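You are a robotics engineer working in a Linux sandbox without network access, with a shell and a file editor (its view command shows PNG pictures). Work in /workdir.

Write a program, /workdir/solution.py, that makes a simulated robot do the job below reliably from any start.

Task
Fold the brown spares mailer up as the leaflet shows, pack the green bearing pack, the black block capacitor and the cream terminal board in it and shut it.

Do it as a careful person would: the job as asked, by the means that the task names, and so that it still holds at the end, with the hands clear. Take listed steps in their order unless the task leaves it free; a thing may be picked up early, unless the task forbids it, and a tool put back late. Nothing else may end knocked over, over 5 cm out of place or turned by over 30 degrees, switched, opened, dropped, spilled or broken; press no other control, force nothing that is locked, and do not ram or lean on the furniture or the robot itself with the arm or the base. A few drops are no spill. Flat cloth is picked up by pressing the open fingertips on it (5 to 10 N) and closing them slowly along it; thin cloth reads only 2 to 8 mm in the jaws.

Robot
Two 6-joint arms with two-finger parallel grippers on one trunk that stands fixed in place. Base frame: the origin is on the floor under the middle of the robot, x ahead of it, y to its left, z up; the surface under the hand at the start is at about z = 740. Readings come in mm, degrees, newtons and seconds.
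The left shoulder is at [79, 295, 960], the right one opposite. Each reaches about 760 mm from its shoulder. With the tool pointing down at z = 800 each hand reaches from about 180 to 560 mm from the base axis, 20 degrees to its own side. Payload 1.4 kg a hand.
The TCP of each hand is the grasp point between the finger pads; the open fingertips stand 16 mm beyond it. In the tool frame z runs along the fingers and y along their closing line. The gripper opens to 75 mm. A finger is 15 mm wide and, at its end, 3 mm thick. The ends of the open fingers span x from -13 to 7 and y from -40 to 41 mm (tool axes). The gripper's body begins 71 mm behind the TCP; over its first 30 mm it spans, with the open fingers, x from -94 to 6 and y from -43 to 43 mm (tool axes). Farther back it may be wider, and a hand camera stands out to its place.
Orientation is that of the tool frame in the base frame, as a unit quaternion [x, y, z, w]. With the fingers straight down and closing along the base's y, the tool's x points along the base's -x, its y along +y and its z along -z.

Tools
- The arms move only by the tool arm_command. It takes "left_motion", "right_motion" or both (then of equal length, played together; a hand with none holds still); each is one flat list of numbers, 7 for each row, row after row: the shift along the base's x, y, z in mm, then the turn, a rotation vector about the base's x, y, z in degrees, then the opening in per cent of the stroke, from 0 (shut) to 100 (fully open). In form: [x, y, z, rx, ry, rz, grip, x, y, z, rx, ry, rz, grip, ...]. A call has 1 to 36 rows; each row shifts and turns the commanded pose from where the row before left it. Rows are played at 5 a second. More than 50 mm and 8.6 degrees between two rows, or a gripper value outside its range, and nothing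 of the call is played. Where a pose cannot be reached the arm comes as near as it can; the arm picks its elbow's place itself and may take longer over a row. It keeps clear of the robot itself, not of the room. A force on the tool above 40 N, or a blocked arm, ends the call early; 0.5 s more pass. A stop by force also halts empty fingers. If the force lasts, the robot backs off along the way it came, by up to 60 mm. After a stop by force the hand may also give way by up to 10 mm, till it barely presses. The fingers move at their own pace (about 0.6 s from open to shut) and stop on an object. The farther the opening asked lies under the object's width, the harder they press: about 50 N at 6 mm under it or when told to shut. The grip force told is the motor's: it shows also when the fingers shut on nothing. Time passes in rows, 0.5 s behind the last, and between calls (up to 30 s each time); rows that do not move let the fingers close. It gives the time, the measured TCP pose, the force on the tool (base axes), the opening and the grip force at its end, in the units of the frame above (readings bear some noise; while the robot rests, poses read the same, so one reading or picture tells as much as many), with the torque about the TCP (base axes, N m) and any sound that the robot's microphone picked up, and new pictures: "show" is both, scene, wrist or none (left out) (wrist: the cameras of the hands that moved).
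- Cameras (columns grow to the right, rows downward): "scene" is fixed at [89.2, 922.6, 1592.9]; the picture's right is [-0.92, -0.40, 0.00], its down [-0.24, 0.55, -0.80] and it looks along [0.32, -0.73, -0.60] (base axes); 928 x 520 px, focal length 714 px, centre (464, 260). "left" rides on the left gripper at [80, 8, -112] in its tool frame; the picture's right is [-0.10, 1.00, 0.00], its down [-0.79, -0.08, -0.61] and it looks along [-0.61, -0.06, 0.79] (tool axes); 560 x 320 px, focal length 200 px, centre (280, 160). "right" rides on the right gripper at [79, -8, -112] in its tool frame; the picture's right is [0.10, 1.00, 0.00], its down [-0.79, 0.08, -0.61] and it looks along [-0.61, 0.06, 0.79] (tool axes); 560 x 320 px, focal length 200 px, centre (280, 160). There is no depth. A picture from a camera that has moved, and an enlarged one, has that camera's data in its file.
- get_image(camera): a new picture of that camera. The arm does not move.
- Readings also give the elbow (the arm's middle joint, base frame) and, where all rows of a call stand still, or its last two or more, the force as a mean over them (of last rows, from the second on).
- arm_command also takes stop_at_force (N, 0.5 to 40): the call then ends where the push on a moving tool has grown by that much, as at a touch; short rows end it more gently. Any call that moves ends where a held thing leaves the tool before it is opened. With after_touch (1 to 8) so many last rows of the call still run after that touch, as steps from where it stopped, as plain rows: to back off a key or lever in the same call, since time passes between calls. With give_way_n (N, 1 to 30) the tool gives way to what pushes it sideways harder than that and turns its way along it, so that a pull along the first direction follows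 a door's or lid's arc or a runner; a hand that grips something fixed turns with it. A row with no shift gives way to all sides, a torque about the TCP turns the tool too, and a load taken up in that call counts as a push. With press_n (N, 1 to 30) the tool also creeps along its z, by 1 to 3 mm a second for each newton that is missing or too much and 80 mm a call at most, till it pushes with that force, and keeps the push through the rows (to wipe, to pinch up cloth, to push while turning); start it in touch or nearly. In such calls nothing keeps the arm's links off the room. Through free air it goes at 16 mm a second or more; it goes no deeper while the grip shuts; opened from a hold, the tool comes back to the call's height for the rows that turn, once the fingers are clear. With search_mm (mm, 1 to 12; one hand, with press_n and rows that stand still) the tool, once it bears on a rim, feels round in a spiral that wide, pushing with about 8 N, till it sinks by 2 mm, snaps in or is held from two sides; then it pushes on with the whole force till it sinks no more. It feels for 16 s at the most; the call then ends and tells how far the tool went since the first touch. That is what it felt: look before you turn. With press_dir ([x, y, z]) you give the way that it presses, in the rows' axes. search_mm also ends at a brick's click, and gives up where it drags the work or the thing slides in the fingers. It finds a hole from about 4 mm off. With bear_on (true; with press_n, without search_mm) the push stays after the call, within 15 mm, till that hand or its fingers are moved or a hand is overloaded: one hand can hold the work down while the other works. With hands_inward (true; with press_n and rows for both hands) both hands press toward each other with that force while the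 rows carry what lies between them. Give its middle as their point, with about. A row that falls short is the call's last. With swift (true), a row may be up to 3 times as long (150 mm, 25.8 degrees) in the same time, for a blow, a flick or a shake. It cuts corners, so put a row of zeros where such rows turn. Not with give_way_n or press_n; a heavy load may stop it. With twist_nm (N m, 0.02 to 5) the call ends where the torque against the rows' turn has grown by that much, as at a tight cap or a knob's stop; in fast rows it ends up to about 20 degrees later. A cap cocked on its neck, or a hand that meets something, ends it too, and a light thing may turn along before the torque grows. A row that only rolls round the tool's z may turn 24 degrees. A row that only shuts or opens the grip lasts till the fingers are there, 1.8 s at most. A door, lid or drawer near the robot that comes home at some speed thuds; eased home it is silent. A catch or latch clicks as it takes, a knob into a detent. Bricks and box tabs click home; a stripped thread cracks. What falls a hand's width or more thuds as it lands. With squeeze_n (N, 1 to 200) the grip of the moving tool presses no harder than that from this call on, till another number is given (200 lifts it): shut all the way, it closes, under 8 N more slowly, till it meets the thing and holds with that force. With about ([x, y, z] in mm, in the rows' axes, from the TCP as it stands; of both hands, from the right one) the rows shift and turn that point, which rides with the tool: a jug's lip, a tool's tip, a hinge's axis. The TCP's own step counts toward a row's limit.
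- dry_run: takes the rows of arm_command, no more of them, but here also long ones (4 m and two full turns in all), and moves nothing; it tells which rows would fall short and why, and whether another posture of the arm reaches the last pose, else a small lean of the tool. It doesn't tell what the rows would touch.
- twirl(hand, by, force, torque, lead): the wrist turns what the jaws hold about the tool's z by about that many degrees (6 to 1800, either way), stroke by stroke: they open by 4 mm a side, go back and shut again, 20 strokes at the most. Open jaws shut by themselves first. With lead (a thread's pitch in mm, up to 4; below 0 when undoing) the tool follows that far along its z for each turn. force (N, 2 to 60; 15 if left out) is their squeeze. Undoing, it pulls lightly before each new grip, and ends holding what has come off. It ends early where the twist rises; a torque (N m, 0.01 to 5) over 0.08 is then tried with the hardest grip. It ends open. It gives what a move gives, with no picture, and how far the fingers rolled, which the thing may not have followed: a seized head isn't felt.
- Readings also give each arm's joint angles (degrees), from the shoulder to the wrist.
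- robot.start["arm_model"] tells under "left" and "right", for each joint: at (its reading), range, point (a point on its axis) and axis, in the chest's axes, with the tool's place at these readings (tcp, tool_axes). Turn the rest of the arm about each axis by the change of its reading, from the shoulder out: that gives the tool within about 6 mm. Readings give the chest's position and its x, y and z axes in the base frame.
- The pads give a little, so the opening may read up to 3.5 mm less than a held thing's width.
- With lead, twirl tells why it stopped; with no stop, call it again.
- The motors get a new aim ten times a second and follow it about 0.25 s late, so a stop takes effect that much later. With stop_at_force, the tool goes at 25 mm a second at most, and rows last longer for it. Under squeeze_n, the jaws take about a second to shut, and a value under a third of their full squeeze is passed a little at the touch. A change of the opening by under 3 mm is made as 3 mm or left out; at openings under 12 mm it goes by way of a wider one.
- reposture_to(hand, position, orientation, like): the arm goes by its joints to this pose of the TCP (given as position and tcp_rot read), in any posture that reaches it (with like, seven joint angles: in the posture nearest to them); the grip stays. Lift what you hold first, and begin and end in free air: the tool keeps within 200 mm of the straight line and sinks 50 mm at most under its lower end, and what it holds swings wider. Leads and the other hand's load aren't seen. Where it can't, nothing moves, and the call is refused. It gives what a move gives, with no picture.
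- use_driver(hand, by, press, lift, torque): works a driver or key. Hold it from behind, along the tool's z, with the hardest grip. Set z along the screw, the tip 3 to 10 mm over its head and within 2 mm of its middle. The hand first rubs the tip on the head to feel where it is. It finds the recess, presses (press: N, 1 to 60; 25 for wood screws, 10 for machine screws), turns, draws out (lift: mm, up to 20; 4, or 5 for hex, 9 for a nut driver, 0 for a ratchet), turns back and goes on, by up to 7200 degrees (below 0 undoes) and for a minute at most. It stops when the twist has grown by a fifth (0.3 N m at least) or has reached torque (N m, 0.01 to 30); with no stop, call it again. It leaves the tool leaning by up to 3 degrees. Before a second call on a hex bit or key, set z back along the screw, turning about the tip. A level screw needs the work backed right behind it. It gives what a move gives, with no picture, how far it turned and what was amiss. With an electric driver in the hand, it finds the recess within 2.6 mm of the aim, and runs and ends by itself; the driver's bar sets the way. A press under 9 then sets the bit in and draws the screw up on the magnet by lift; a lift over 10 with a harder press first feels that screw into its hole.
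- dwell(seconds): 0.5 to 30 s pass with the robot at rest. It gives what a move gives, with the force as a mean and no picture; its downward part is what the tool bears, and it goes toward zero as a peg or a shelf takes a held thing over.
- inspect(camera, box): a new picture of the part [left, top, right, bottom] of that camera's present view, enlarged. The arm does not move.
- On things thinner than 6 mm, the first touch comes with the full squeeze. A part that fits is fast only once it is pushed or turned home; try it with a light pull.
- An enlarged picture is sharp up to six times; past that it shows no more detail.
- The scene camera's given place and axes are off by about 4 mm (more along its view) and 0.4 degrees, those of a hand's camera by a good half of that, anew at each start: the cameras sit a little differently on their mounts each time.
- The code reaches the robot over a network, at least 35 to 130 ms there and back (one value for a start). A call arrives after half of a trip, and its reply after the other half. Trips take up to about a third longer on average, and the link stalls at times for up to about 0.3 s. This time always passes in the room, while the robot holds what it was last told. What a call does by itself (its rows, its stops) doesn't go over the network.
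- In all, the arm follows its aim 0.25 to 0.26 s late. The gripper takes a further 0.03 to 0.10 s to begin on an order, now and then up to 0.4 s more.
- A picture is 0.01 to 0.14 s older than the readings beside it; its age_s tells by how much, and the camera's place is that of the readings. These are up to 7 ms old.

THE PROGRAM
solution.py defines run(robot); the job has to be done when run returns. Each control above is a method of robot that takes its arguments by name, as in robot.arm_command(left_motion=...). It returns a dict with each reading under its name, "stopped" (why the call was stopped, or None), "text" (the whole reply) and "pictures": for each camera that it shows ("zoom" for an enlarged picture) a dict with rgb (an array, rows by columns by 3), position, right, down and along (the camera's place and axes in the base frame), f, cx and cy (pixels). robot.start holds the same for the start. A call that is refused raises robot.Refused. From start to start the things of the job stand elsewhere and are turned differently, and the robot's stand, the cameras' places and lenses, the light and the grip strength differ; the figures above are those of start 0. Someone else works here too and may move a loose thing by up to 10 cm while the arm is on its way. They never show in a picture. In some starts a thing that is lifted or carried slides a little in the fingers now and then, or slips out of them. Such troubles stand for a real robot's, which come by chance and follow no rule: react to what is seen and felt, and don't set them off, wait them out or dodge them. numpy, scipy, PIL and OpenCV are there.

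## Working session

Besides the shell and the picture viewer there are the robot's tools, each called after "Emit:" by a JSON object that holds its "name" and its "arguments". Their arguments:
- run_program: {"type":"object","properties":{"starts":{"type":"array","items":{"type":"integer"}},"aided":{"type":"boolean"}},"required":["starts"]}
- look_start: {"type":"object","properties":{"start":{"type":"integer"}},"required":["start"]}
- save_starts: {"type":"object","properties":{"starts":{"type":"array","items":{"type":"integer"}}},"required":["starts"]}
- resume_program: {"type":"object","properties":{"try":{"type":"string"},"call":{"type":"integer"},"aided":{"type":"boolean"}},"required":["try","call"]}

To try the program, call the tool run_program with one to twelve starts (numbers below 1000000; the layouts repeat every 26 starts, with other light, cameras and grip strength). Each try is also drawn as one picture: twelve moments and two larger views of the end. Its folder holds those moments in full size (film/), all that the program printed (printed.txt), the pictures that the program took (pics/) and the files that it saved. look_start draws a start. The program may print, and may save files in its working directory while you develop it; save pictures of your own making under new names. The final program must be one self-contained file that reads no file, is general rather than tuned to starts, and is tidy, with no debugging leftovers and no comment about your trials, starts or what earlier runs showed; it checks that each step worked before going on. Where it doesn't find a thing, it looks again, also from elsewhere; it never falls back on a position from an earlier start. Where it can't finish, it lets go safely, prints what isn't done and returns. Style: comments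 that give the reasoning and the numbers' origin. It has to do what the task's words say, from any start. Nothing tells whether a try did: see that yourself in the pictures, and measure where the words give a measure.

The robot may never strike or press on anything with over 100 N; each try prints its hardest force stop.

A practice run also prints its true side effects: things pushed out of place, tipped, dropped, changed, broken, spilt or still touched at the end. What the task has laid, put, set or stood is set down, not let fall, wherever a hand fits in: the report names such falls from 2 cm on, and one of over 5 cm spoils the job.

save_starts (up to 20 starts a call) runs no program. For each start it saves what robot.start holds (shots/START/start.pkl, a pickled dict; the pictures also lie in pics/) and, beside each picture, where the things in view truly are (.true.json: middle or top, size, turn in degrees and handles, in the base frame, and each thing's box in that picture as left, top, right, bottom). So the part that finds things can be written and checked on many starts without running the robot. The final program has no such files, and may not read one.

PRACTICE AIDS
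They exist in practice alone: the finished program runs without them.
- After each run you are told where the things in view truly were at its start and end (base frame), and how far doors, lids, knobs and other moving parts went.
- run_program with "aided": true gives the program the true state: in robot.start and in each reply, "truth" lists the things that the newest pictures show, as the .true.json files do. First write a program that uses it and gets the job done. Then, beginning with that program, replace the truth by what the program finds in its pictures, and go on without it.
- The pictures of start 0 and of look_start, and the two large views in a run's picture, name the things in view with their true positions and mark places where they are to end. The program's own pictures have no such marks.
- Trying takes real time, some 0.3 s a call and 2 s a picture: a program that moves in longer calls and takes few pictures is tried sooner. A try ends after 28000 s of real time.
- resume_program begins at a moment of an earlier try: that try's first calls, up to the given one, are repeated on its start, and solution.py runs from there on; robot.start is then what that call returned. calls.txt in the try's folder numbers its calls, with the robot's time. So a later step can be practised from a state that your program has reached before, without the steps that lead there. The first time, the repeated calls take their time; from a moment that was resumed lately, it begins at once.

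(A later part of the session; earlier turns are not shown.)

```bash
cd /workdir; wc -l src/*.py
```

```text
    81 src/a_base.py
   357 src/b_arm.py
   123 src/c_mailer.py
   428 src/d_sight.py
   106 src/dev.py
   205 src/f_watch.py
   304 src/g_parts.py
   131 src/h_place.py
   184 src/k_fold.py
   152 src/l_walls.py
   164 src/m_sides.py
   213 src/n_lid.py
  2448 total
```

```bash
cd /workdir; cat src/a_base.py src/b_arm.py
```

```text
"""Fold the spares mailer as its leaflet shows, pack the three parts and shut it.

Units are mm, degrees and newtons. The mailer's own frame has its origin on the table under the
middle of the base panel, x to the right, y toward the lid and z up.
"""
import copy
import re
from contextlib import suppress
from itertools import product

import cv2
import numpy as np
from scipy.optimize import least_squares, lsq_linear
from scipy.spatial.transform import Rotation

X, Y, Z = np.eye(3)
TABLE = 740.0
CARD = 3.0

# Hues as (log red/green, log green/blue), less the table's, which takes out a camera's colour cast,
# and how far pixels of that hue scatter about it.
BARE = (0.02, 0), (0.22, 0.11)
BROWN = (0.51, 0.17), (0.2, 0.17)
GREEN = (-0.3, 0.3), (0.4, 0.2)
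PALE_GREEN = (0, 0.14), (0.22, 0.1)
GREY = (0.32, -0.08), (0.2, 0.11)
CREAM = (0.35, 0.05), (0.16, 0.1)
BRASS = (0.55, 0.65), (0.25, 0.45)


class Stuck(Exception):
    """A step can't be completed."""


def unit(v):
    return np.asarray(v, float) / np.linalg.norm(v)


def cos(angle):
    return np.cos(np.radians(angle))


def sin(angle):
    return np.sin(np.radians(angle))


def wrap(angle, period=360):
    return (angle + period / 2) % period - period / 2


def heading(angle):
    """A way in the table's plane as a complex number, as places in that plane often are here."""
    return np.exp(1j * np.radians(angle))


def turn(axis, angle):
    """Matrix of a turn about a unit axis."""
    x, y, z = axis
    cross = np.array([[0, -z, y], [z, 0, -x], [-y, x, 0]])
    return np.eye(3) + sin(angle) * cross + (1 - cos(angle)) * cross @ cross


def rotvec(matrix):
    return Rotation.from_matrix(matrix).as_rotvec(degrees=True)


def spin(vector):
    return Rotation.from_rotvec(vector, degrees=True).as_matrix()


def attitude(along, camera):
    """Tool axes with the fingers pointing `along` and the camera's side (the fingers' straight
    edge, tool x) as near to `camera` as that allows."""
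    z = unit(along)
    y = unit(np.cross(z, camera))
    return np.column_stack([np.cross(y, z), y, z])


def camera_axes(picture):
    given = np.column_stack([picture["right"], picture["down"], picture["along"]])
    return Rotation.from_matrix(given).as_matrix()

# ------------------------------------------------------------------------------------- the arms

JOINTS = [0, 1, 3, 4, 5, 6]     # the readings list a seventh joint, which is fixed
TIP = np.array([0, 0, 16.0])    # the fingertips' middle, from the TCP
OPEN = 75.0
# Each joint is a spring toward its aim, in N m per radian, and lags by its friction, in degrees
# when it moves down or up its range. Both were identified from aims against readings.
STIFFNESS = np.array([80, 80, 80, 10, 10, 10.0])
FRICTION = np.array([[-0.45, -1.65, -0.75, -1.1, -0.8, -0.8], [0.45, 1.15, 0.85, 0.8, 0.8, 0.8]])
# What the motors' readings don't show, identified with the hand cameras: a link trails its motor by
# the gear's play, and sags by so many degrees for each 100 mm of lever that the hand's weight has.
PLAY = np.array([0.15, 0.05, 0.04, 0.09, 0.08, 0.07])
SAG = np.array([0, 0.12, 0.13, 0.39, 0.70, 0.27])
HAND_MIDDLE = np.array([-35, 0, -95.0])
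# A finger's outline in the tool's axes, from its tip: its back edge (its straight edge is at x = 5),
# its thickness and z. Measured on pictures, like the gripper's body and the camera's cube.
FINGER = [(-8, 2.5, 0), (-33, 7, -31), (-61, 18, -59), (-95, 23, -69), (-95, 23, -80)]
BODY = np.array([(x, y, z) for x in (-97, 4) for y in (-43, 43) for z in (-117, -87)])
CAMERA = np.array([(x, y, z) for x in (70, 96) for y in (-20, 20) for z in (-147, -121)])
WRIST = np.array([(x, y, z) for x in (-75, -15) for y in (-30, 30) for z in range(-260, -116, 24)])
STAND = (180, 880)      # the front and the top of the plate that carries the arms, with 10 mm to spare


def fingers(gap, margin=0):
    return [np.array([(x, side * y, z + margin) for back, thick, z in FINGER for x in (back - margin, 5 + margin)
                      for y in (gap / 2 - margin, gap / 2 + thick + margin)]) for side in (-1, 1)]


class OutOfReach(Stuck):
    pass


class Stopped(Stuck):
    pass


def lowest(axes):
    """How far the lowest corner of the shut fingertips lies below their middle."""
    return -min(axes[2] @ [x, y, 0] for x in (-8, 5) for y in (-2.5, 2.5))


class Arm:
    """One arm: its kinematics, its calibration and the rows that it has yet to play.

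    All poses are those of the fingertips' middle. The joints are soft, so a pose is turned into
    joint angles, the lag of friction and the give under a wanted push are added to these, and the
    pose that this gives is what the robot is told.
    """

    def __init__(self, start, name):
        self.name = name
        self.side = 1 if name == "right" else -1
        model = start["arm_model"][name]
        chest = np.array([0, 0, round(start["chest position"][2], -1)])
        self.at = np.array(model["at"])[JOINTS]
        self.low, self.high = np.array(model["range"])[JOINTS].T + [[1], [-1]]
        self.points = np.array(model["point"])[JOINTS] + chest
        self.axes = np.array([unit(model["axis"][j]) for j in JOINTS])
        self.tcp = np.array(model["tcp"]) + chest
        self.tool = Rotation.from_matrix(np.array(model["tool_axes"]).T).as_matrix()
        self.offset = np.zeros(6)       # true joint angles less their readings
        self.shift = np.zeros(3)        # true place of the arm's foot less the model's
        self.tilt = np.zeros(2)         # true turn of the foot about x and y
        self.mount = np.zeros(6)        # true place and turn of the camera, in its own axes
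        self.friction = FRICTION.copy()
        self.gap, self.heading = OPEN, np.zeros(6)
        self.source = None      # the pose in which it took up the part that it holds
        self.read(start)
        self.restart()
        (p, axes, _), picture = self.chain(self.told, TIP), start["pictures"][name]
        self.lens = axes.T @ (picture["position"] - p), axes.T @ camera_axes(picture)

    def restart(self):
        """Take the measured posture as the commanded one."""
        self.sent, self.heading = self.told, np.zeros(6)
        self.cancel()

    def cancel(self):
        """Drop the queued rows."""
        self.aim, self.wanted, self.push, self.rows = self.sent, self.q, np.zeros(6), []

    def read(self, reply):
        """Joint angles are told to 0.1 degree; the TCP's position (0.1 mm) sharpens them."""
        q = np.array(reply[self.name + "_joint angles"])[JOINTS]
        p, _, jacobian = self.chain(q)
        system = np.vstack([np.eye(6) / 0.04, np.radians(jacobian[:3]) / 0.1])
        miss = np.r_[np.zeros(6), (reply[self.name + "_position"] - p) / 0.1]
        self.told = q + np.linalg.lstsq(system, miss, rcond=None)[0]
        self.q = self.told - PLAY * self.heading
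        self.opening = reply[self.name + "_finger_gap"]

    def chain(self, q, point=np.zeros(3)):
        """Position, axes and Jacobian of a point of the tool in the robot's own model."""
        axes, origin = np.eye(3), np.zeros(3)
        pivots, lines = [], []
        for pivot, axis, angle in zip(self.points, self.axes, q - self.at):
            pivots.append(axes @ pivot + origin)
            lines.append(axes @ axis)
            axes = axes @ turn(axis, angle)
            origin = pivots[-1] - axes @ pivot
        p = axes @ (self.tcp + self.tool @ point) + origin
        lines = np.array(lines)
        return p, axes @ self.tool, np.vstack([np.cross(lines, p - pivots).T, lines.T])

    def true_chain(self, q):
        """The fingertips' position, axes and Jacobian with all the arm's errors allowed for."""
        lever = -self.chain(q, HAND_MIDDLE)[2][2]
        p, axes, jacobian = self.chain(q + self.offset + SAG * lever / 100, TIP)
        foot, tilt = self.points[0], turn(X, self.tilt[0]) @ turn(Y, self.tilt[1])
        return foot + self.shift + tilt @ (p - foot), tilt @ axes, jacobian

    def pose(self, q=None):
        """Where the fingertips truly are in this posture (the present one if none)."""
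        return self.true_chain(self.q if q is None else q)[:2]

    def camera(self, q=None):
        """The true place and axes of this hand's camera."""
        (p, axes), (place, lens) = self.pose(q), self.lens
        return p + axes @ (place + lens @ self.mount[:3]), axes @ lens @ spin(self.mount[3:])

    def hand(self):
        """The fingers and the gripper's body as they stand now, each by its corners."""
        p, axes = self.pose()
        return [p + solid @ axes.T for solid in (*fingers(self.opening, 1.5), BODY, WRIST)]

    def solve(self, p, axes, q=None, spare=2, lax=12):
        """The posture in which the fingertips truly have this pose, or None. Every joint keeps some
        degrees to spare for friction and pushing; to that end the hand may lean by `lax` degrees."""
        if q is None:
            out = p - self.points[0]
            q = np.array([np.degrees(np.arctan2(out[1], out[0])), 30, 90, 45, 90, 0.0])
        low, high, weight = self.low + spare, self.high - spare, np.repeat([1, 25], 3)
        low[2] = 26 + spare     # the elbow is straight at 14 degrees, and can't be steered near there
        for count in range(30):
            here, now, jacobian = self.true_chain(q)
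            miss = np.r_[p - here, np.radians(rotvec(axes @ now.T))]
            system = np.vstack([jacobian * weight[:, None], (1 + count / 2) * np.eye(6)]) * np.pi / 180
            bounds = np.clip([low - q, high - q], [[-25], [-24]], [[24], [25]])
            step = lsq_linear(system, np.r_[weight * miss, np.zeros(6)], bounds, "bvls").x
            if np.abs(step).max() < 0.02:
                break
            q = q + step
        return q if np.linalg.norm(miss[:3]) < 1 and np.degrees(np.linalg.norm(miss[3:])) < lax else None

    def reaches(self, p, axes, spare=4):
        """Whether the hand takes just this pose with ease, and is clear of the robot's stand in it."""
        hand = p + np.vstack([BODY, CAMERA, WRIST]) @ axes.T
        if (hand[:, [0, 2]] < STAND).all(1).any():
            return False
        return self.solve(p, axes, spare=spare, lax=0.5) is not None

    def give(self, q, push):
        """How far the aim must lead the joints for a force and moment (N mm) at the fingertips."""
        jacobian = self.chain(q + self.offset, TIP)[2]
        return np.degrees(jacobian.T @ push / 1000 / STIFFNESS)

    def firmest(self):
        """The hardest push down in the posture last queued. Where the joints trail their aims by
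        13 degrees in all, the robot stops the arm as blocked; a quarter less is safe."""
        return 9.8 / np.linalg.norm(self.give(self.wanted, np.r_[Z, 0, 0, 0]))

    def digs(self, p, axes, way):
        """How much the arm's give lowers fingertips that are dragged this way along the table, for
        each mm that the same force would press them down. Near 1 they jam."""
        q = self.solve(p, axes)
        down = self.chain(q + self.offset, TIP)[2][2]
        return (down @ self.give(q, np.r_[way, 0, 0, 0])) / (down @ self.give(q, np.r_[Z, 0, 0, 0]))

    def step(self, q, push):
        """Queue one posture; a joint that moves is led by its friction."""
        change = q - self.wanted
        moves = np.abs(change) > np.where(np.sign(change) == self.heading, 0, 0.15)
        self.heading = np.where(moves, np.sign(change), self.heading)
        self.wanted = np.where(moves, q, self.wanted)
        lag = np.where(self.heading > 0, self.friction[1], self.friction[0]) * (self.heading != 0)
        self.push = push
        self.command(self.wanted + lag + self.give(q, push))

    def split(self, first, last, gap):
        """The rows from one aim to the next, within a row's limits of 50 mm and 8.6 degrees."""
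        (p0, axes0, _), (p1, axes1, _) = self.chain(first), self.chain(last)
        size = max(np.linalg.norm(p1 - p0) / 46, np.linalg.norm(rotvec(axes1 @ axes0.T)) / 8)
        return [(between, gap) for between in np.linspace(first, last, int(size) + 2)[1:]]

    def command(self, aim):
        aim = np.clip(aim, self.low, self.high)
        self.rows += self.split(self.aim, aim, self.gap)
        self.aim = aim

    def motion(self, count):
        """The next rows in the robot's form: shifts and turns from the last commanded pose."""
        flat = []
        for aim, gap in self.wait(count - len(self.rows)).rows[:count]:
            (p0, axes0, _), (p1, axes1, _) = self.chain(self.sent), self.chain(aim)
            flat += [*(p1 - p0), *rotvec(axes1 @ axes0.T), np.clip(gap / OPEN, 0, 1) * 100]
            self.sent = aim
        return [float(v) for v in flat]

    def resume(self):
        """Lead from the measured posture back to the queued rows."""
        self.sent = self.told
        self.rows[:1] = self.split(self.told, *(self.rows or [(self.aim, self.gap)])[0])

    def to(self, p=None, axes=None, gap=None, push=(0, 0, 0), speed=120, by=0):
        """Queue a straight move to a pose (or `by` a shift), ending with that push."""
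        p0, axes0 = self.pose(self.wanted)
        p = (p0 if p is None else p) + by
        twist = np.zeros(3) if axes is None else rotvec(axes @ axes0.T)
        push0, push = self.push, np.r_[push, 0, 0, 0][:6]
        self.gap = self.gap if gap is None else gap
        count = 1 + int(max(np.linalg.norm(p - p0) * 5 / speed, np.linalg.norm(twist) / 7,
                            np.linalg.norm((push - push0)[:3]) / 4))
        for part in np.arange(1, count + 1) / count:
            q = self.solve(p0 + (p - p0) * part, spin(twist * part) @ axes0, self.wanted)
            if q is None:
                raise OutOfReach(f"the {self.name} hand can't reach {np.round(p)}")
            self.step(q, push0 + (push - push0) * part)
        return self

    def swing(self, p, axes, gap=None):
        """Queue a move by the joints, for free air: it never runs into a joint's limit."""
        goal = self.solve(p, axes)
        if goal is None:
            raise OutOfReach(f"the {self.name} hand can't reach {np.round(p)}")
        return self.posture(goal, gap)

    def posture(self, goal, gap=None):
        """Queue a move to these joint angles that doesn't dip on its way."""
        self.gap = self.gap if gap is None else gap
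        (p0, axes0), (p, axes) = self.pose(self.wanted), self.pose(np.array(goal))
        count = 1 + int(max(np.linalg.norm(p - p0) / 40, np.linalg.norm(rotvec(axes @ axes0.T)) / 7,
                            np.abs(goal - self.wanted).max() / 9))
        for q, height in zip(np.linspace(self.wanted, goal, count + 1)[1:],
                             np.linspace(p0[2], p[2], count + 1)[1:]):
            here, now = self.pose(q)
            raised = self.solve(np.r_[here[:2], height], now, q) if here[2] < height - 3 else None
            self.step(q if raised is None else raised, np.zeros(6))
        return self

    def back(self, distance, gap=None):
        """Queue a move back along the fingers."""
        return self.to(by=-distance * self.pose(self.wanted)[1][:, 2], gap=gap)

    def wait(self, rows=1, gap=None):
        self.gap = self.gap if gap is None else gap
        self.rows += [(self.aim, self.gap)] * rows
        return self

    def across(self):
        """How far the fingertips, as last queued, are beyond the line 60 mm short of the middle."""
        return self.side * self.pose(self.wanted)[0][1] + 60

    def miss(self):
        return self.pose(self.wanted)[0] - self.pose()[0]

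    def learn_friction(self):
        """At the end of a move in free air a joint's lag is its friction."""
        for joint in np.flatnonzero(self.heading):
            way = self.heading[joint]
            lag = way * np.clip(way * (self.aim[joint] - self.q[joint]), 0.1, 2.8)
            self.friction[int(way > 0), joint] += 0.3 * (lag - self.friction[int(way > 0), joint])

    def correct(self):
        """Queue a nudge against what the fingertips miss. The shoulder and elbow stick most, so
        the lighter joints take the larger share; each one that moves is led by its friction."""
        give = self.give(self.wanted, self.push)
        lag = self.aim - self.q - give
        jacobian = np.radians(self.chain(self.q + self.offset, TIP)[2][:3])
        share = np.array([1, 0.25, 0.5, 1, 1, 0.3])
        shared = jacobian * share
        step = 0.5 * (self.wanted - self.q)
        step += share * np.linalg.solve(shared.T @ shared + 0.05 * np.eye(6),
                                        shared.T @ (self.miss() - jacobian @ step))
        moves = np.abs(step) * np.linalg.norm(jacobian, axis=0) > 0.35
        lead = np.where(step > 0, self.friction[1], self.friction[0])
        loaded = (np.sign(step) == np.sign(lag)) & (np.abs(lag) > 0.8 * np.abs(lead))
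        self.heading = np.where(moves, np.sign(step), self.heading)
        self.command(np.where(moves, self.q + step + np.where(loaded, lag, 0.85 * lead) + give,
                              self.aim))


class Rig:
    """Both arms, and the calls that play their queued rows."""

    def __init__(self, robot):
        self.robot = robot
        self.left, self.right = Arm(robot.start, "left"), Arm(robot.start, "right")
        self.arms = (self.left, self.right)
        self.reply = robot.start
        self.clicks = 0
        self.astray = False     # whether a commanded pose may differ from the one that was sent

    def other(self, arm):
        return self.left if arm is self.right else self.right

    def take(self, reply):
        self.reply = reply
        self.clicks += sum(line.count("click") for line in reply["text"].splitlines() if "heard" in line)
        for arm in self.arms:
            arm.read(reply)
        return reply

    def meet(self):
        """Let the arm with fewer queued rows wait for the other."""
        count = max(len(arm.rows) for arm in self.arms)
        for arm in self.arms:
            arm.wait(count - len(arm.rows))

    def play(self, **options):
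        """Play the queued rows of both arms together, 36 to a call.

        Card that slides between the open jaws counts as a held thing lost. Such a stop drops
        the commanded poses of both arms, so they are taken up again and the rest is played.
        """
        while busy := [arm for arm in self.arms if arm.rows]:
            count = min(36, max(len(arm.rows) for arm in busy))
            motions = {arm.name + "_motion": arm.motion(count) for arm in busy}
            stop = self.take(self.robot.arm_command(**motions, **options))["stopped"]
            self.astray |= bool(stop)
            if stop and "left the tool" not in stop:
                for arm in self.arms:
                    arm.restart()
                raise Stopped(stop)
            row = re.search(r"row (\d+)", stop or "")
            for arm in self.arms:
                del arm.rows[:int(row[1]) - 1 if row else count]
                if stop:
                    arm.resume()
            short = re.findall(r"short by ([\d.]+) mm and ([\d.]+) degrees", self.reply["text"])
            if any(float(way) > 2 or float(angle) > 1 for way, angle in short):
                self.astray = True
                raise Stopped("an arm fell short of its pose")

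    def regain(self, posture):
        """After a stop, go to a posture by the robot's own planner: that sets the commanded poses
        anew. Where it finds no way, the measured poses stand in for them till the next time."""
        with suppress(self.robot.Refused):
            for arm in sorted(self.arms, key=Arm.across, reverse=True) if self.astray else ():
                p, axes, _ = arm.chain(np.array(posture))
                self.take(self.robot.reposture_to(
                    hand=arm.name, position=p.tolist(), like=np.insert(posture, 2, 0).tolist(),
                    orientation=Rotation.from_matrix(axes).as_quat().tolist()))
                arm.sent, arm.heading = np.array(posture, float), np.zeros(6)
                arm.cancel()
            self.astray = False

    def settle(self, arm, within=1.5, tries=3):
        """Play the rows and bring this hand, which is in free air, to where it is wanted."""
        self.play()
        arm.learn_friction()
        for _ in range(tries):
            if np.linalg.norm(arm.miss()) < within:
                break
            arm.correct()
            self.play()
```

```bash
cd /workdir; cat src/c_mailer.py src/f_watch.py
```

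```text
# ----------------------------------------------------------------------------------- the mailer

# The die-cut, measured on pictures of the flat blank. Creases, from the middle of the base:
WALL, EAR, OUTER, TOP, INNER, LID, WING, TUCK = 56.5, 85.0, 88.4, 146.3, 153.1, 114.5, 77.0, 224.0
EAR_END, INNER_END = 137.3, 209.0
INSIDE = 80.0       # from the middle to a finished side wall
CENTROID = 47j      # of its area
LUGS = 9.0          # how far they stand out of the capacitor
SIDES = {1: "right ", -1: "left "}


def die_cut():
    """Each panel, parents first: its parent, a point and the direction of its crease (folding up
    is positive) and its outline, anticlockwise on the flat blank."""
    def both(half):
        return half + [(-x, y) for x, y in reversed(half)]

    panels = {
        "base": (None, (0, 0), (1, 0), both([(OUTER, -WALL), (OUTER, WALL)])),
        "front wall": ("base", (0, -WALL), (-1, 0),
                       both([(0, -103.8), (7.4, -106.9), (10.5, -114.3), (EAR, -114.3), (EAR, -WALL)])),
        "back wall": ("base", (0, WALL), (1, 0), both([(EAR, WALL), (EAR, LID)])),
        "lid": ("back wall", (0, LID), (1, 0), both([(WING, LID), (WING, TUCK)])),
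        "tuck": ("lid", (0, TUCK), (1, 0), both([(72.3, TUCK), (72.3, 254), (70.6, 262.4),
                                                 (65.9, 269.6), (58.7, 274.3), (50.3, 276)])),
    }
    ear = [(EAR, 60), (133.3, 60), (EAR_END, 64), (EAR_END, 96.4), (112.5, 110.4), (EAR, 112.4)]
    right = {
        "front ear": ("front wall", EAR, [(x, -y) for x, y in reversed(ear)]),
        "back ear": ("back wall", EAR, ear),
        "outer wall": ("base", OUTER, [(OUTER, -57.9), (TOP, -57.9), (TOP, 57.9), (OUTER, 57.9)]),
        "wall top": ("outer wall", TOP, [(TOP, -54), (INNER, -54), (INNER, 54), (TOP, 54)]),
        "inner wall": ("wall top", INNER,
                       [(INNER, -54), (INNER_END, -50.8), (INNER_END, 50.8), (INNER, 54)]),
        "lid wing": ("lid", WING, [(WING, 117.3), (85, 118.8), (93, 122.5), (101, 128.5), (109, 138),
                                   (125.8, 163.5), (125.8, 200.5), (WING, 217.5)]),
    }
    for side, prefix in SIDES.items():
        for name, (parent, crease, outline) in right.items():
            panels[prefix + name] = (prefix + parent if parent in right else parent,
                                     (side * crease, 0), (0, -side),
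                                     [(side * x, y) for x, y in outline[::side]])
    return {name: (parent, np.array([*point, 0.0]), np.array([*axis, 0.0]),
                   np.array([(x, y, 0.0) for x, y in outline]))
            for name, (parent, point, axis, outline) in panels.items()}


PANELS = die_cut()


class Frame:
    """The mailer's frame as one hand sees it: x runs out to that hand's side, so one description
    of a move serves both hands."""

    def __init__(self, centre, yaw, side=1):
        self.origin = np.array([*centre, TABLE])
        self.axes = turn(Z, yaw) * [side, 1, 1]

    def at(self, x, y, z):
        return self.origin + self.axes @ [x, y, z]

    def way(self, x, y, z):
        return self.axes @ [x, y, z]

    def aim(self, along, camera):
        return attitude(self.way(*along), self.way(*camera))


class Mailer:
    """Where the mailer lies and how far each crease is folded."""

    def __init__(self, centre, yaw):
        self.centre, self.yaw = np.array(centre, float), yaw
        self.angles = dict.fromkeys(PANELS, 0.0)

    def but(self, angles, move=(0, 0, 0)):
        """A copy with other angles at these creases, moved along x and y and turned."""
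        other = Mailer(self.centre + move[:2], self.yaw + move[2])
        other.angles = self.angles | angles
        return other

    def frame(self, arm):
        return Frame(self.centre, self.yaw, arm.side)

    def placed(self):
        """Axes and origins that carry each panel from the flat die-cut to where it is."""
        poses = {None: (turn(Z, self.yaw), np.array([*self.centre, TABLE + CARD / 2]))}
        for name, (parent, point, axis, _) in PANELS.items():
            axes, origin = poses[parent]
            folded = axes @ turn(axis, self.angles[name])
            poses[name] = folded, origin + (axes - folded) @ point
        return [np.array(column) for column in zip(*list(poses.values())[1:])]


def corners(size, x=0, y=0, z=0):
    """Those of a cuboid of this size, with the middle of its underside at x, y, z."""
    return np.array([(i, j, k) for i in (-0.5, 0.5) for j in (-0.5, 0.5) for k in (0, 1)]) * size + [x, y, z]


class Part:
    """A thing to pack: its length, width and height, the cuboids that it is made of, its hues and
    where it lies."""

    def __init__(self, name, size, solids, period, hues, gaps, bleed):
        self.name, self.size, self.solids = name, np.array(size, float), solids
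        self.period = period    # the turn after which it looks the same
        self.hues = hues
        self.gaps = gaps        # the width of the marks on it that have other hues
        self.bleed = bleed      # pixels by which its hues spread beyond its outline
        self.centre, self.yaw, self.floor = None, 0.0, TABLE


def the_parts():
    """Sizes and hues were measured on pictures. Two lugs stand out of the capacitor's side, and the
    board's brass studs, too thin to count, stand 7 mm over its slab."""
    lugs = [corners((5, LUGS, 2), x, 16.5, 12) for x in (-14, 14)]
    return [Part("green bearing pack", (50, 50, 18), [corners((50, 50, 18))], 90,
                 [GREEN, PALE_GREEN], 26, 1.6),
            Part("black block capacitor", (47, 42, 21), [corners((47, 33, 21), y=-LUGS / 2), *lugs],
                 360, [GREY], 0, 0.2),
            Part("cream terminal board", (56, 36, 23), [corners((56, 36, 16))], 180,
                 [CREAM, BRASS], 30, 1.2)]

# Joint readings, the same for both arms. At REST a hand waits high beside the mailer and its camera
# has all of it in view. The SURVEY postures keep each hand to its own side, 75 mm over the table or
# more, and were chosen so that together they best pin down the errors of the working postures.
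REST = (16, -9, 98, 76, 77, -37)
SURVEY = [REST, (54, -11, 124, 67, 117, -80), (-2, 49, 65, 73, 55, -93), (-1, 29, 97, 76, 50, -91),
          (46, -3, 150, -7, 119, -56), (54, -15, 144, 35, 140, -8), (12, 51, 78, 76, 54, 47),
          (18, 37, 98, 58, 60, 59), (-28, 18, 123, 25, 29, 93), REST, (12, 15, 138, -15, 53, -33),
          (14, 12, 136, 4, 43, -45), REST]
ASIDE = (-19, *REST[1:])    # leaves the other hand the whole table
LOOKOUTS = [REST, (-12, 5, 100, 70, 85, -10), (10, 25, 65, 75, 85, 30)]
FIXED = (1e-3, 1e-3)
WIDE = (30, 22, 16, 12, 8, 6, 4, 3, 2, 2)


def sight_blank(view, guesses):
    """Fit this view's camera to the flat blank. Gives the blank's place that did it, the moved view
    and the covariance of its camera, or None if under 90 of the rim's 230 points show."""
    best = (90, None)
    for box in guesses:
        moved = copy.copy(view)
        (found,), covariance = fit(box, [moved], FIXED, {}, WIDE)
        if found > best[0]:
            best = found, (box, moved, covariance[-7:-1, -7:-1])
    return best[1]


def adjust_arm(arm, shots):
    """Find the joints' offsets, the foot's shift and tilt and the camera's mount that bring the
    camera to where each picture of the blank shows it to have been. Gives each picture's misfit."""
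    def misfits(values):
        arm.offset, arm.shift, arm.tilt, arm.mount = np.split(values, [6, 9, 11])
        for q, position, axes, weight in shots:
            p, now = arm.camera(q)
            yield weight @ np.r_[axes.T @ (p - position), rotvec(axes.T @ now)]

    # The errors' usual sizes. The arms' weight tips the trunk forward by about a degree.
    spread = np.repeat([3, 15, 0.6, 2.3, 4.5, 0.25], [6, 3, 2, 2, 1, 3])
    usual = -1.0 * (np.arange(17) == 10)
    values = least_squares(lambda v: np.concatenate([*misfits(v), (v - usual) / spread]),
                           np.r_[arm.offset, arm.shift, arm.tilt, arm.mount], loss="soft_l1",
                           f_scale=2, x_scale="jac", max_nfev=4).x
    return [np.linalg.norm(misfit) for misfit in misfits(values)]


class Watch(Rig):
    """What the cameras tell: the arms' errors, and where the mailer and the parts are."""

    def __init__(self, robot):
        super().__init__(robot)
        self.parts = the_parts()
        self.free = set(NAMES[1:])      # the creases that are not locked yet
        self.eyes = {name: View(picture, picture["position"], camera_axes(picture), (6, 0.5))
                     for name, picture in robot.start["pictures"].items()}

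    def give_room(self, arm):
        self.other(arm).posture(ASIDE)

    def stand_by(self, posture=REST):
        """Bring both hands, which are clear of the work, to a posture and let them come to rest.
        One that is across on the other's side goes first."""
        for arm in sorted(self.arms, key=Arm.across, reverse=True):
            first = arm.across() > 0
            if arm.rows or np.abs(arm.wanted - posture).max() > 1:
                arm.posture(posture, OPEN).wait(2)
            if first:
                self.meet()
        self.play()
        self.regain(posture)

    def view(self, camera, points=None, slack=(1.5, 0.25)):
        """A new view by that camera, enlarged to what shows these points if any are given."""
        eye = self.eyes[camera]
        if camera != "scene":
            eye.position, eye.axes = getattr(self, camera).camera()
        if points is None:
            picture = self.robot.get_image(camera=camera)["pictures"][camera]
        else:
            pixels = eye.project(points)
            low = np.clip(pixels.min(0), 0, eye.size - 60)
            box = [int(v) for v in (*low, *np.clip(pixels.max(0), low + 60, eye.size))]
            picture = self.robot.inspect(camera=camera, box=box)["pictures"]["zoom"]
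        hands = self.left.hand() + self.right.hand()
        return View(picture, eye.position, eye.axes, slack, eye.cast, hands)

    def views(self, points=None, posture=REST):
        """Use all three cameras, with the hands in that posture."""
        self.stand_by(posture)
        return [self.view(camera, points) for camera in self.eyes]

    def round_mailer(self, margin, angles={}):
        axes, origins = self.box.but(angles).placed()
        rim = np.einsum("pij,pj->pi", axes[RIM_PANELS], RIM_POINTS) + origins[RIM_PANELS]
        return np.vstack([rim + margin * way for way in (X, -X, Y, -Y, Z)])

    # ---- calibration

    def calibrate(self):
        """The flat blank is the target: its die-cut is known and it lies on the table. The scene
        camera says where, and both arms are then brought to agree with that. The survey counts
        only if the blank lay still meanwhile."""
        for posture in LOOKOUTS * 2:
            for arm in self.arms:
                arm.posture(posture)
            self.play()
            view = self.view("scene", slack=(6, 0.5))
            if not (seen := sight_blank(view, flat_candidates([view]))):
                continue
            self.box = seen[0]
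            view = self.view("scene", self.round_mailer(40), (6, 0.5))
            fit(self.box, [view], (30, 5), {}, WIDE)
            self.eyes["scene"].position, self.eyes["scene"].axes = view.position, view.axes
            views = self.survey()
            after = copy.copy(self.box)
            (found,), _ = fit(after, [self.view("scene", self.round_mailer(40), FIXED)], (10, 3), {})
            moved = np.linalg.norm(after.centre - self.box.centre) + 3 * abs(after.yaw - self.box.yaw)
            print('   moved', moved, found)  #d
            if views and found > 90 and moved < 2.5:
                return views
        raise Stuck("the flat blank could not be measured")

    def survey(self):
        """Gives the views taken, or none if too few of them agree on an arm's errors."""
        shots, misfits, views = {arm: [] for arm in self.arms}, {}, []
        for posture in SURVEY:
            for arm in self.arms:
                arm.posture(posture, OPEN).wait(2)
            self.play(show="wrist")
            for arm in self.arms:
                view = View(self.reply["pictures"][arm.name], *arm.camera(), (30, 5),
                            self.eyes[arm.name].cast, arm.hand())
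                if not (seen := sight_blank(view, [self.box]) or sight_blank(view, flat_candidates([view]))):
                    continue
                box, view, covariance = seen
                back = turn(Z, self.box.yaw - box.yaw)
                view.position = [*self.box.centre, 0] + back @ (view.position - [*box.centre, 0])
                view.axes = back @ view.axes
                # The readings' rounding adds some 0.07 degree and 0.3 mm to each picture's error.
                weight = np.linalg.cholesky(np.linalg.inv(
                    covariance + np.diag(np.repeat([0.3, 0.07], 3) ** 2))).T
                shots[arm].append((arm.q, view.position, view.axes, weight))
                misfits[arm] = adjust_arm(arm, shots[arm])
                views.append(view)
        for arm in self.arms: print('  ', arm.name, np.array(misfits[arm]), arm.offset, arm.shift, arm.tilt, arm.mount)  #d
        return views if all(np.sum(np.less(misfits.get(arm, []), 5)) >= 6 for arm in self.arms) else []

    # ---- the parts

    def floor_at(self, centre):
        """The height of what a part lies on there: the card, or the table."""
        place = (complex(*centre) - complex(*self.box.centre)) / heading(self.box.yaw)
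        panel = SHEET[tuple(np.clip([place.imag + 300, place.real + 300], 0, 599).astype(int))]
        flat = panel and all(abs(self.box.angles[name]) < 25 for name in lineage(NAMES[panel - 1]))
        return TABLE + CARD * bool(flat)

    def spot(self, part, views, guesses, least=1.12):
        """Put the part where it matches the views best near one of the guesses, if well enough."""
        score, centre, yaw = max((match_part(part, views, guess, self.floor_at(guess))
                                  for guess in guesses), key=lambda match: match[0])
        print('   spot', part.name, f'{score:.2f}', centre, yaw)  #d
        if score > least:
            part.centre, part.yaw, part.floor = centre, yaw, self.floor_at(centre)
            if part.period == 360 and len(views) == 1 and turned_round(views[0], centre, yaw, part.floor):
                part.centre, part.yaw = centre - turn(Z, yaw)[:2, 1] * LUGS, yaw + 180
        return score > least

    def find(self, part, views=()):
        """Seek a part all over the table, from other places too if it doesn't show."""
        views = list(views)
        for posture in [None] * bool(views) + LOOKOUTS:
            views += self.views(posture=posture) if posture else []
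            guesses = part_candidates(part, views)
            if self.spot(part, views, guesses):
                return
        raise Stuck(f"the {part.name} was not found")

    # ---- the mailer

    def look(self, expected={}, worked=()):
        """Measure the mailer after a step that worked some creases and should have left these
        angles. If it isn't where it was, it is sought in whole pictures and from other places."""
        points = np.vstack([self.round_mailer(60), self.round_mailer(60, expected)])
        for posture in [REST, *LOOKOUTS]:
            views = self.views(points, posture)
            score, share, box = locate(self.box.but(expected), views, worked, self.free)
            if share < 0.8 or any(abs(box.angles[name] - expected[name]) > 15 for name in worked):
                score, share, box = max((score, share, box), locate(self.box, views, worked, self.free),
                                        key=lambda match: match[0])
            self.looked(views, expected, worked, share, box)  #d
            if share > 0.7 and (points is None or np.linalg.norm(box.centre - self.box.centre) < 40):
                self.box = box
                return
            points = None
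        raise Stuck("the mailer was lost from sight")

    def look_flat(self):
        for posture in LOOKOUTS:
            views = self.views(posture=posture)
            found, box = max(((sum(fit(box, copy.deepcopy(views), (30, 5), {}, WIDE)[0]), box)
                              for box in flat_candidates(views, 2)), key=lambda match: match[0])
            print('   flat', found, box.centre, box.yaw)  #d
            if found > 200:
                self.box = box.but(self.box.angles)
                return
        raise Stuck("the blank was lost from sight")
```

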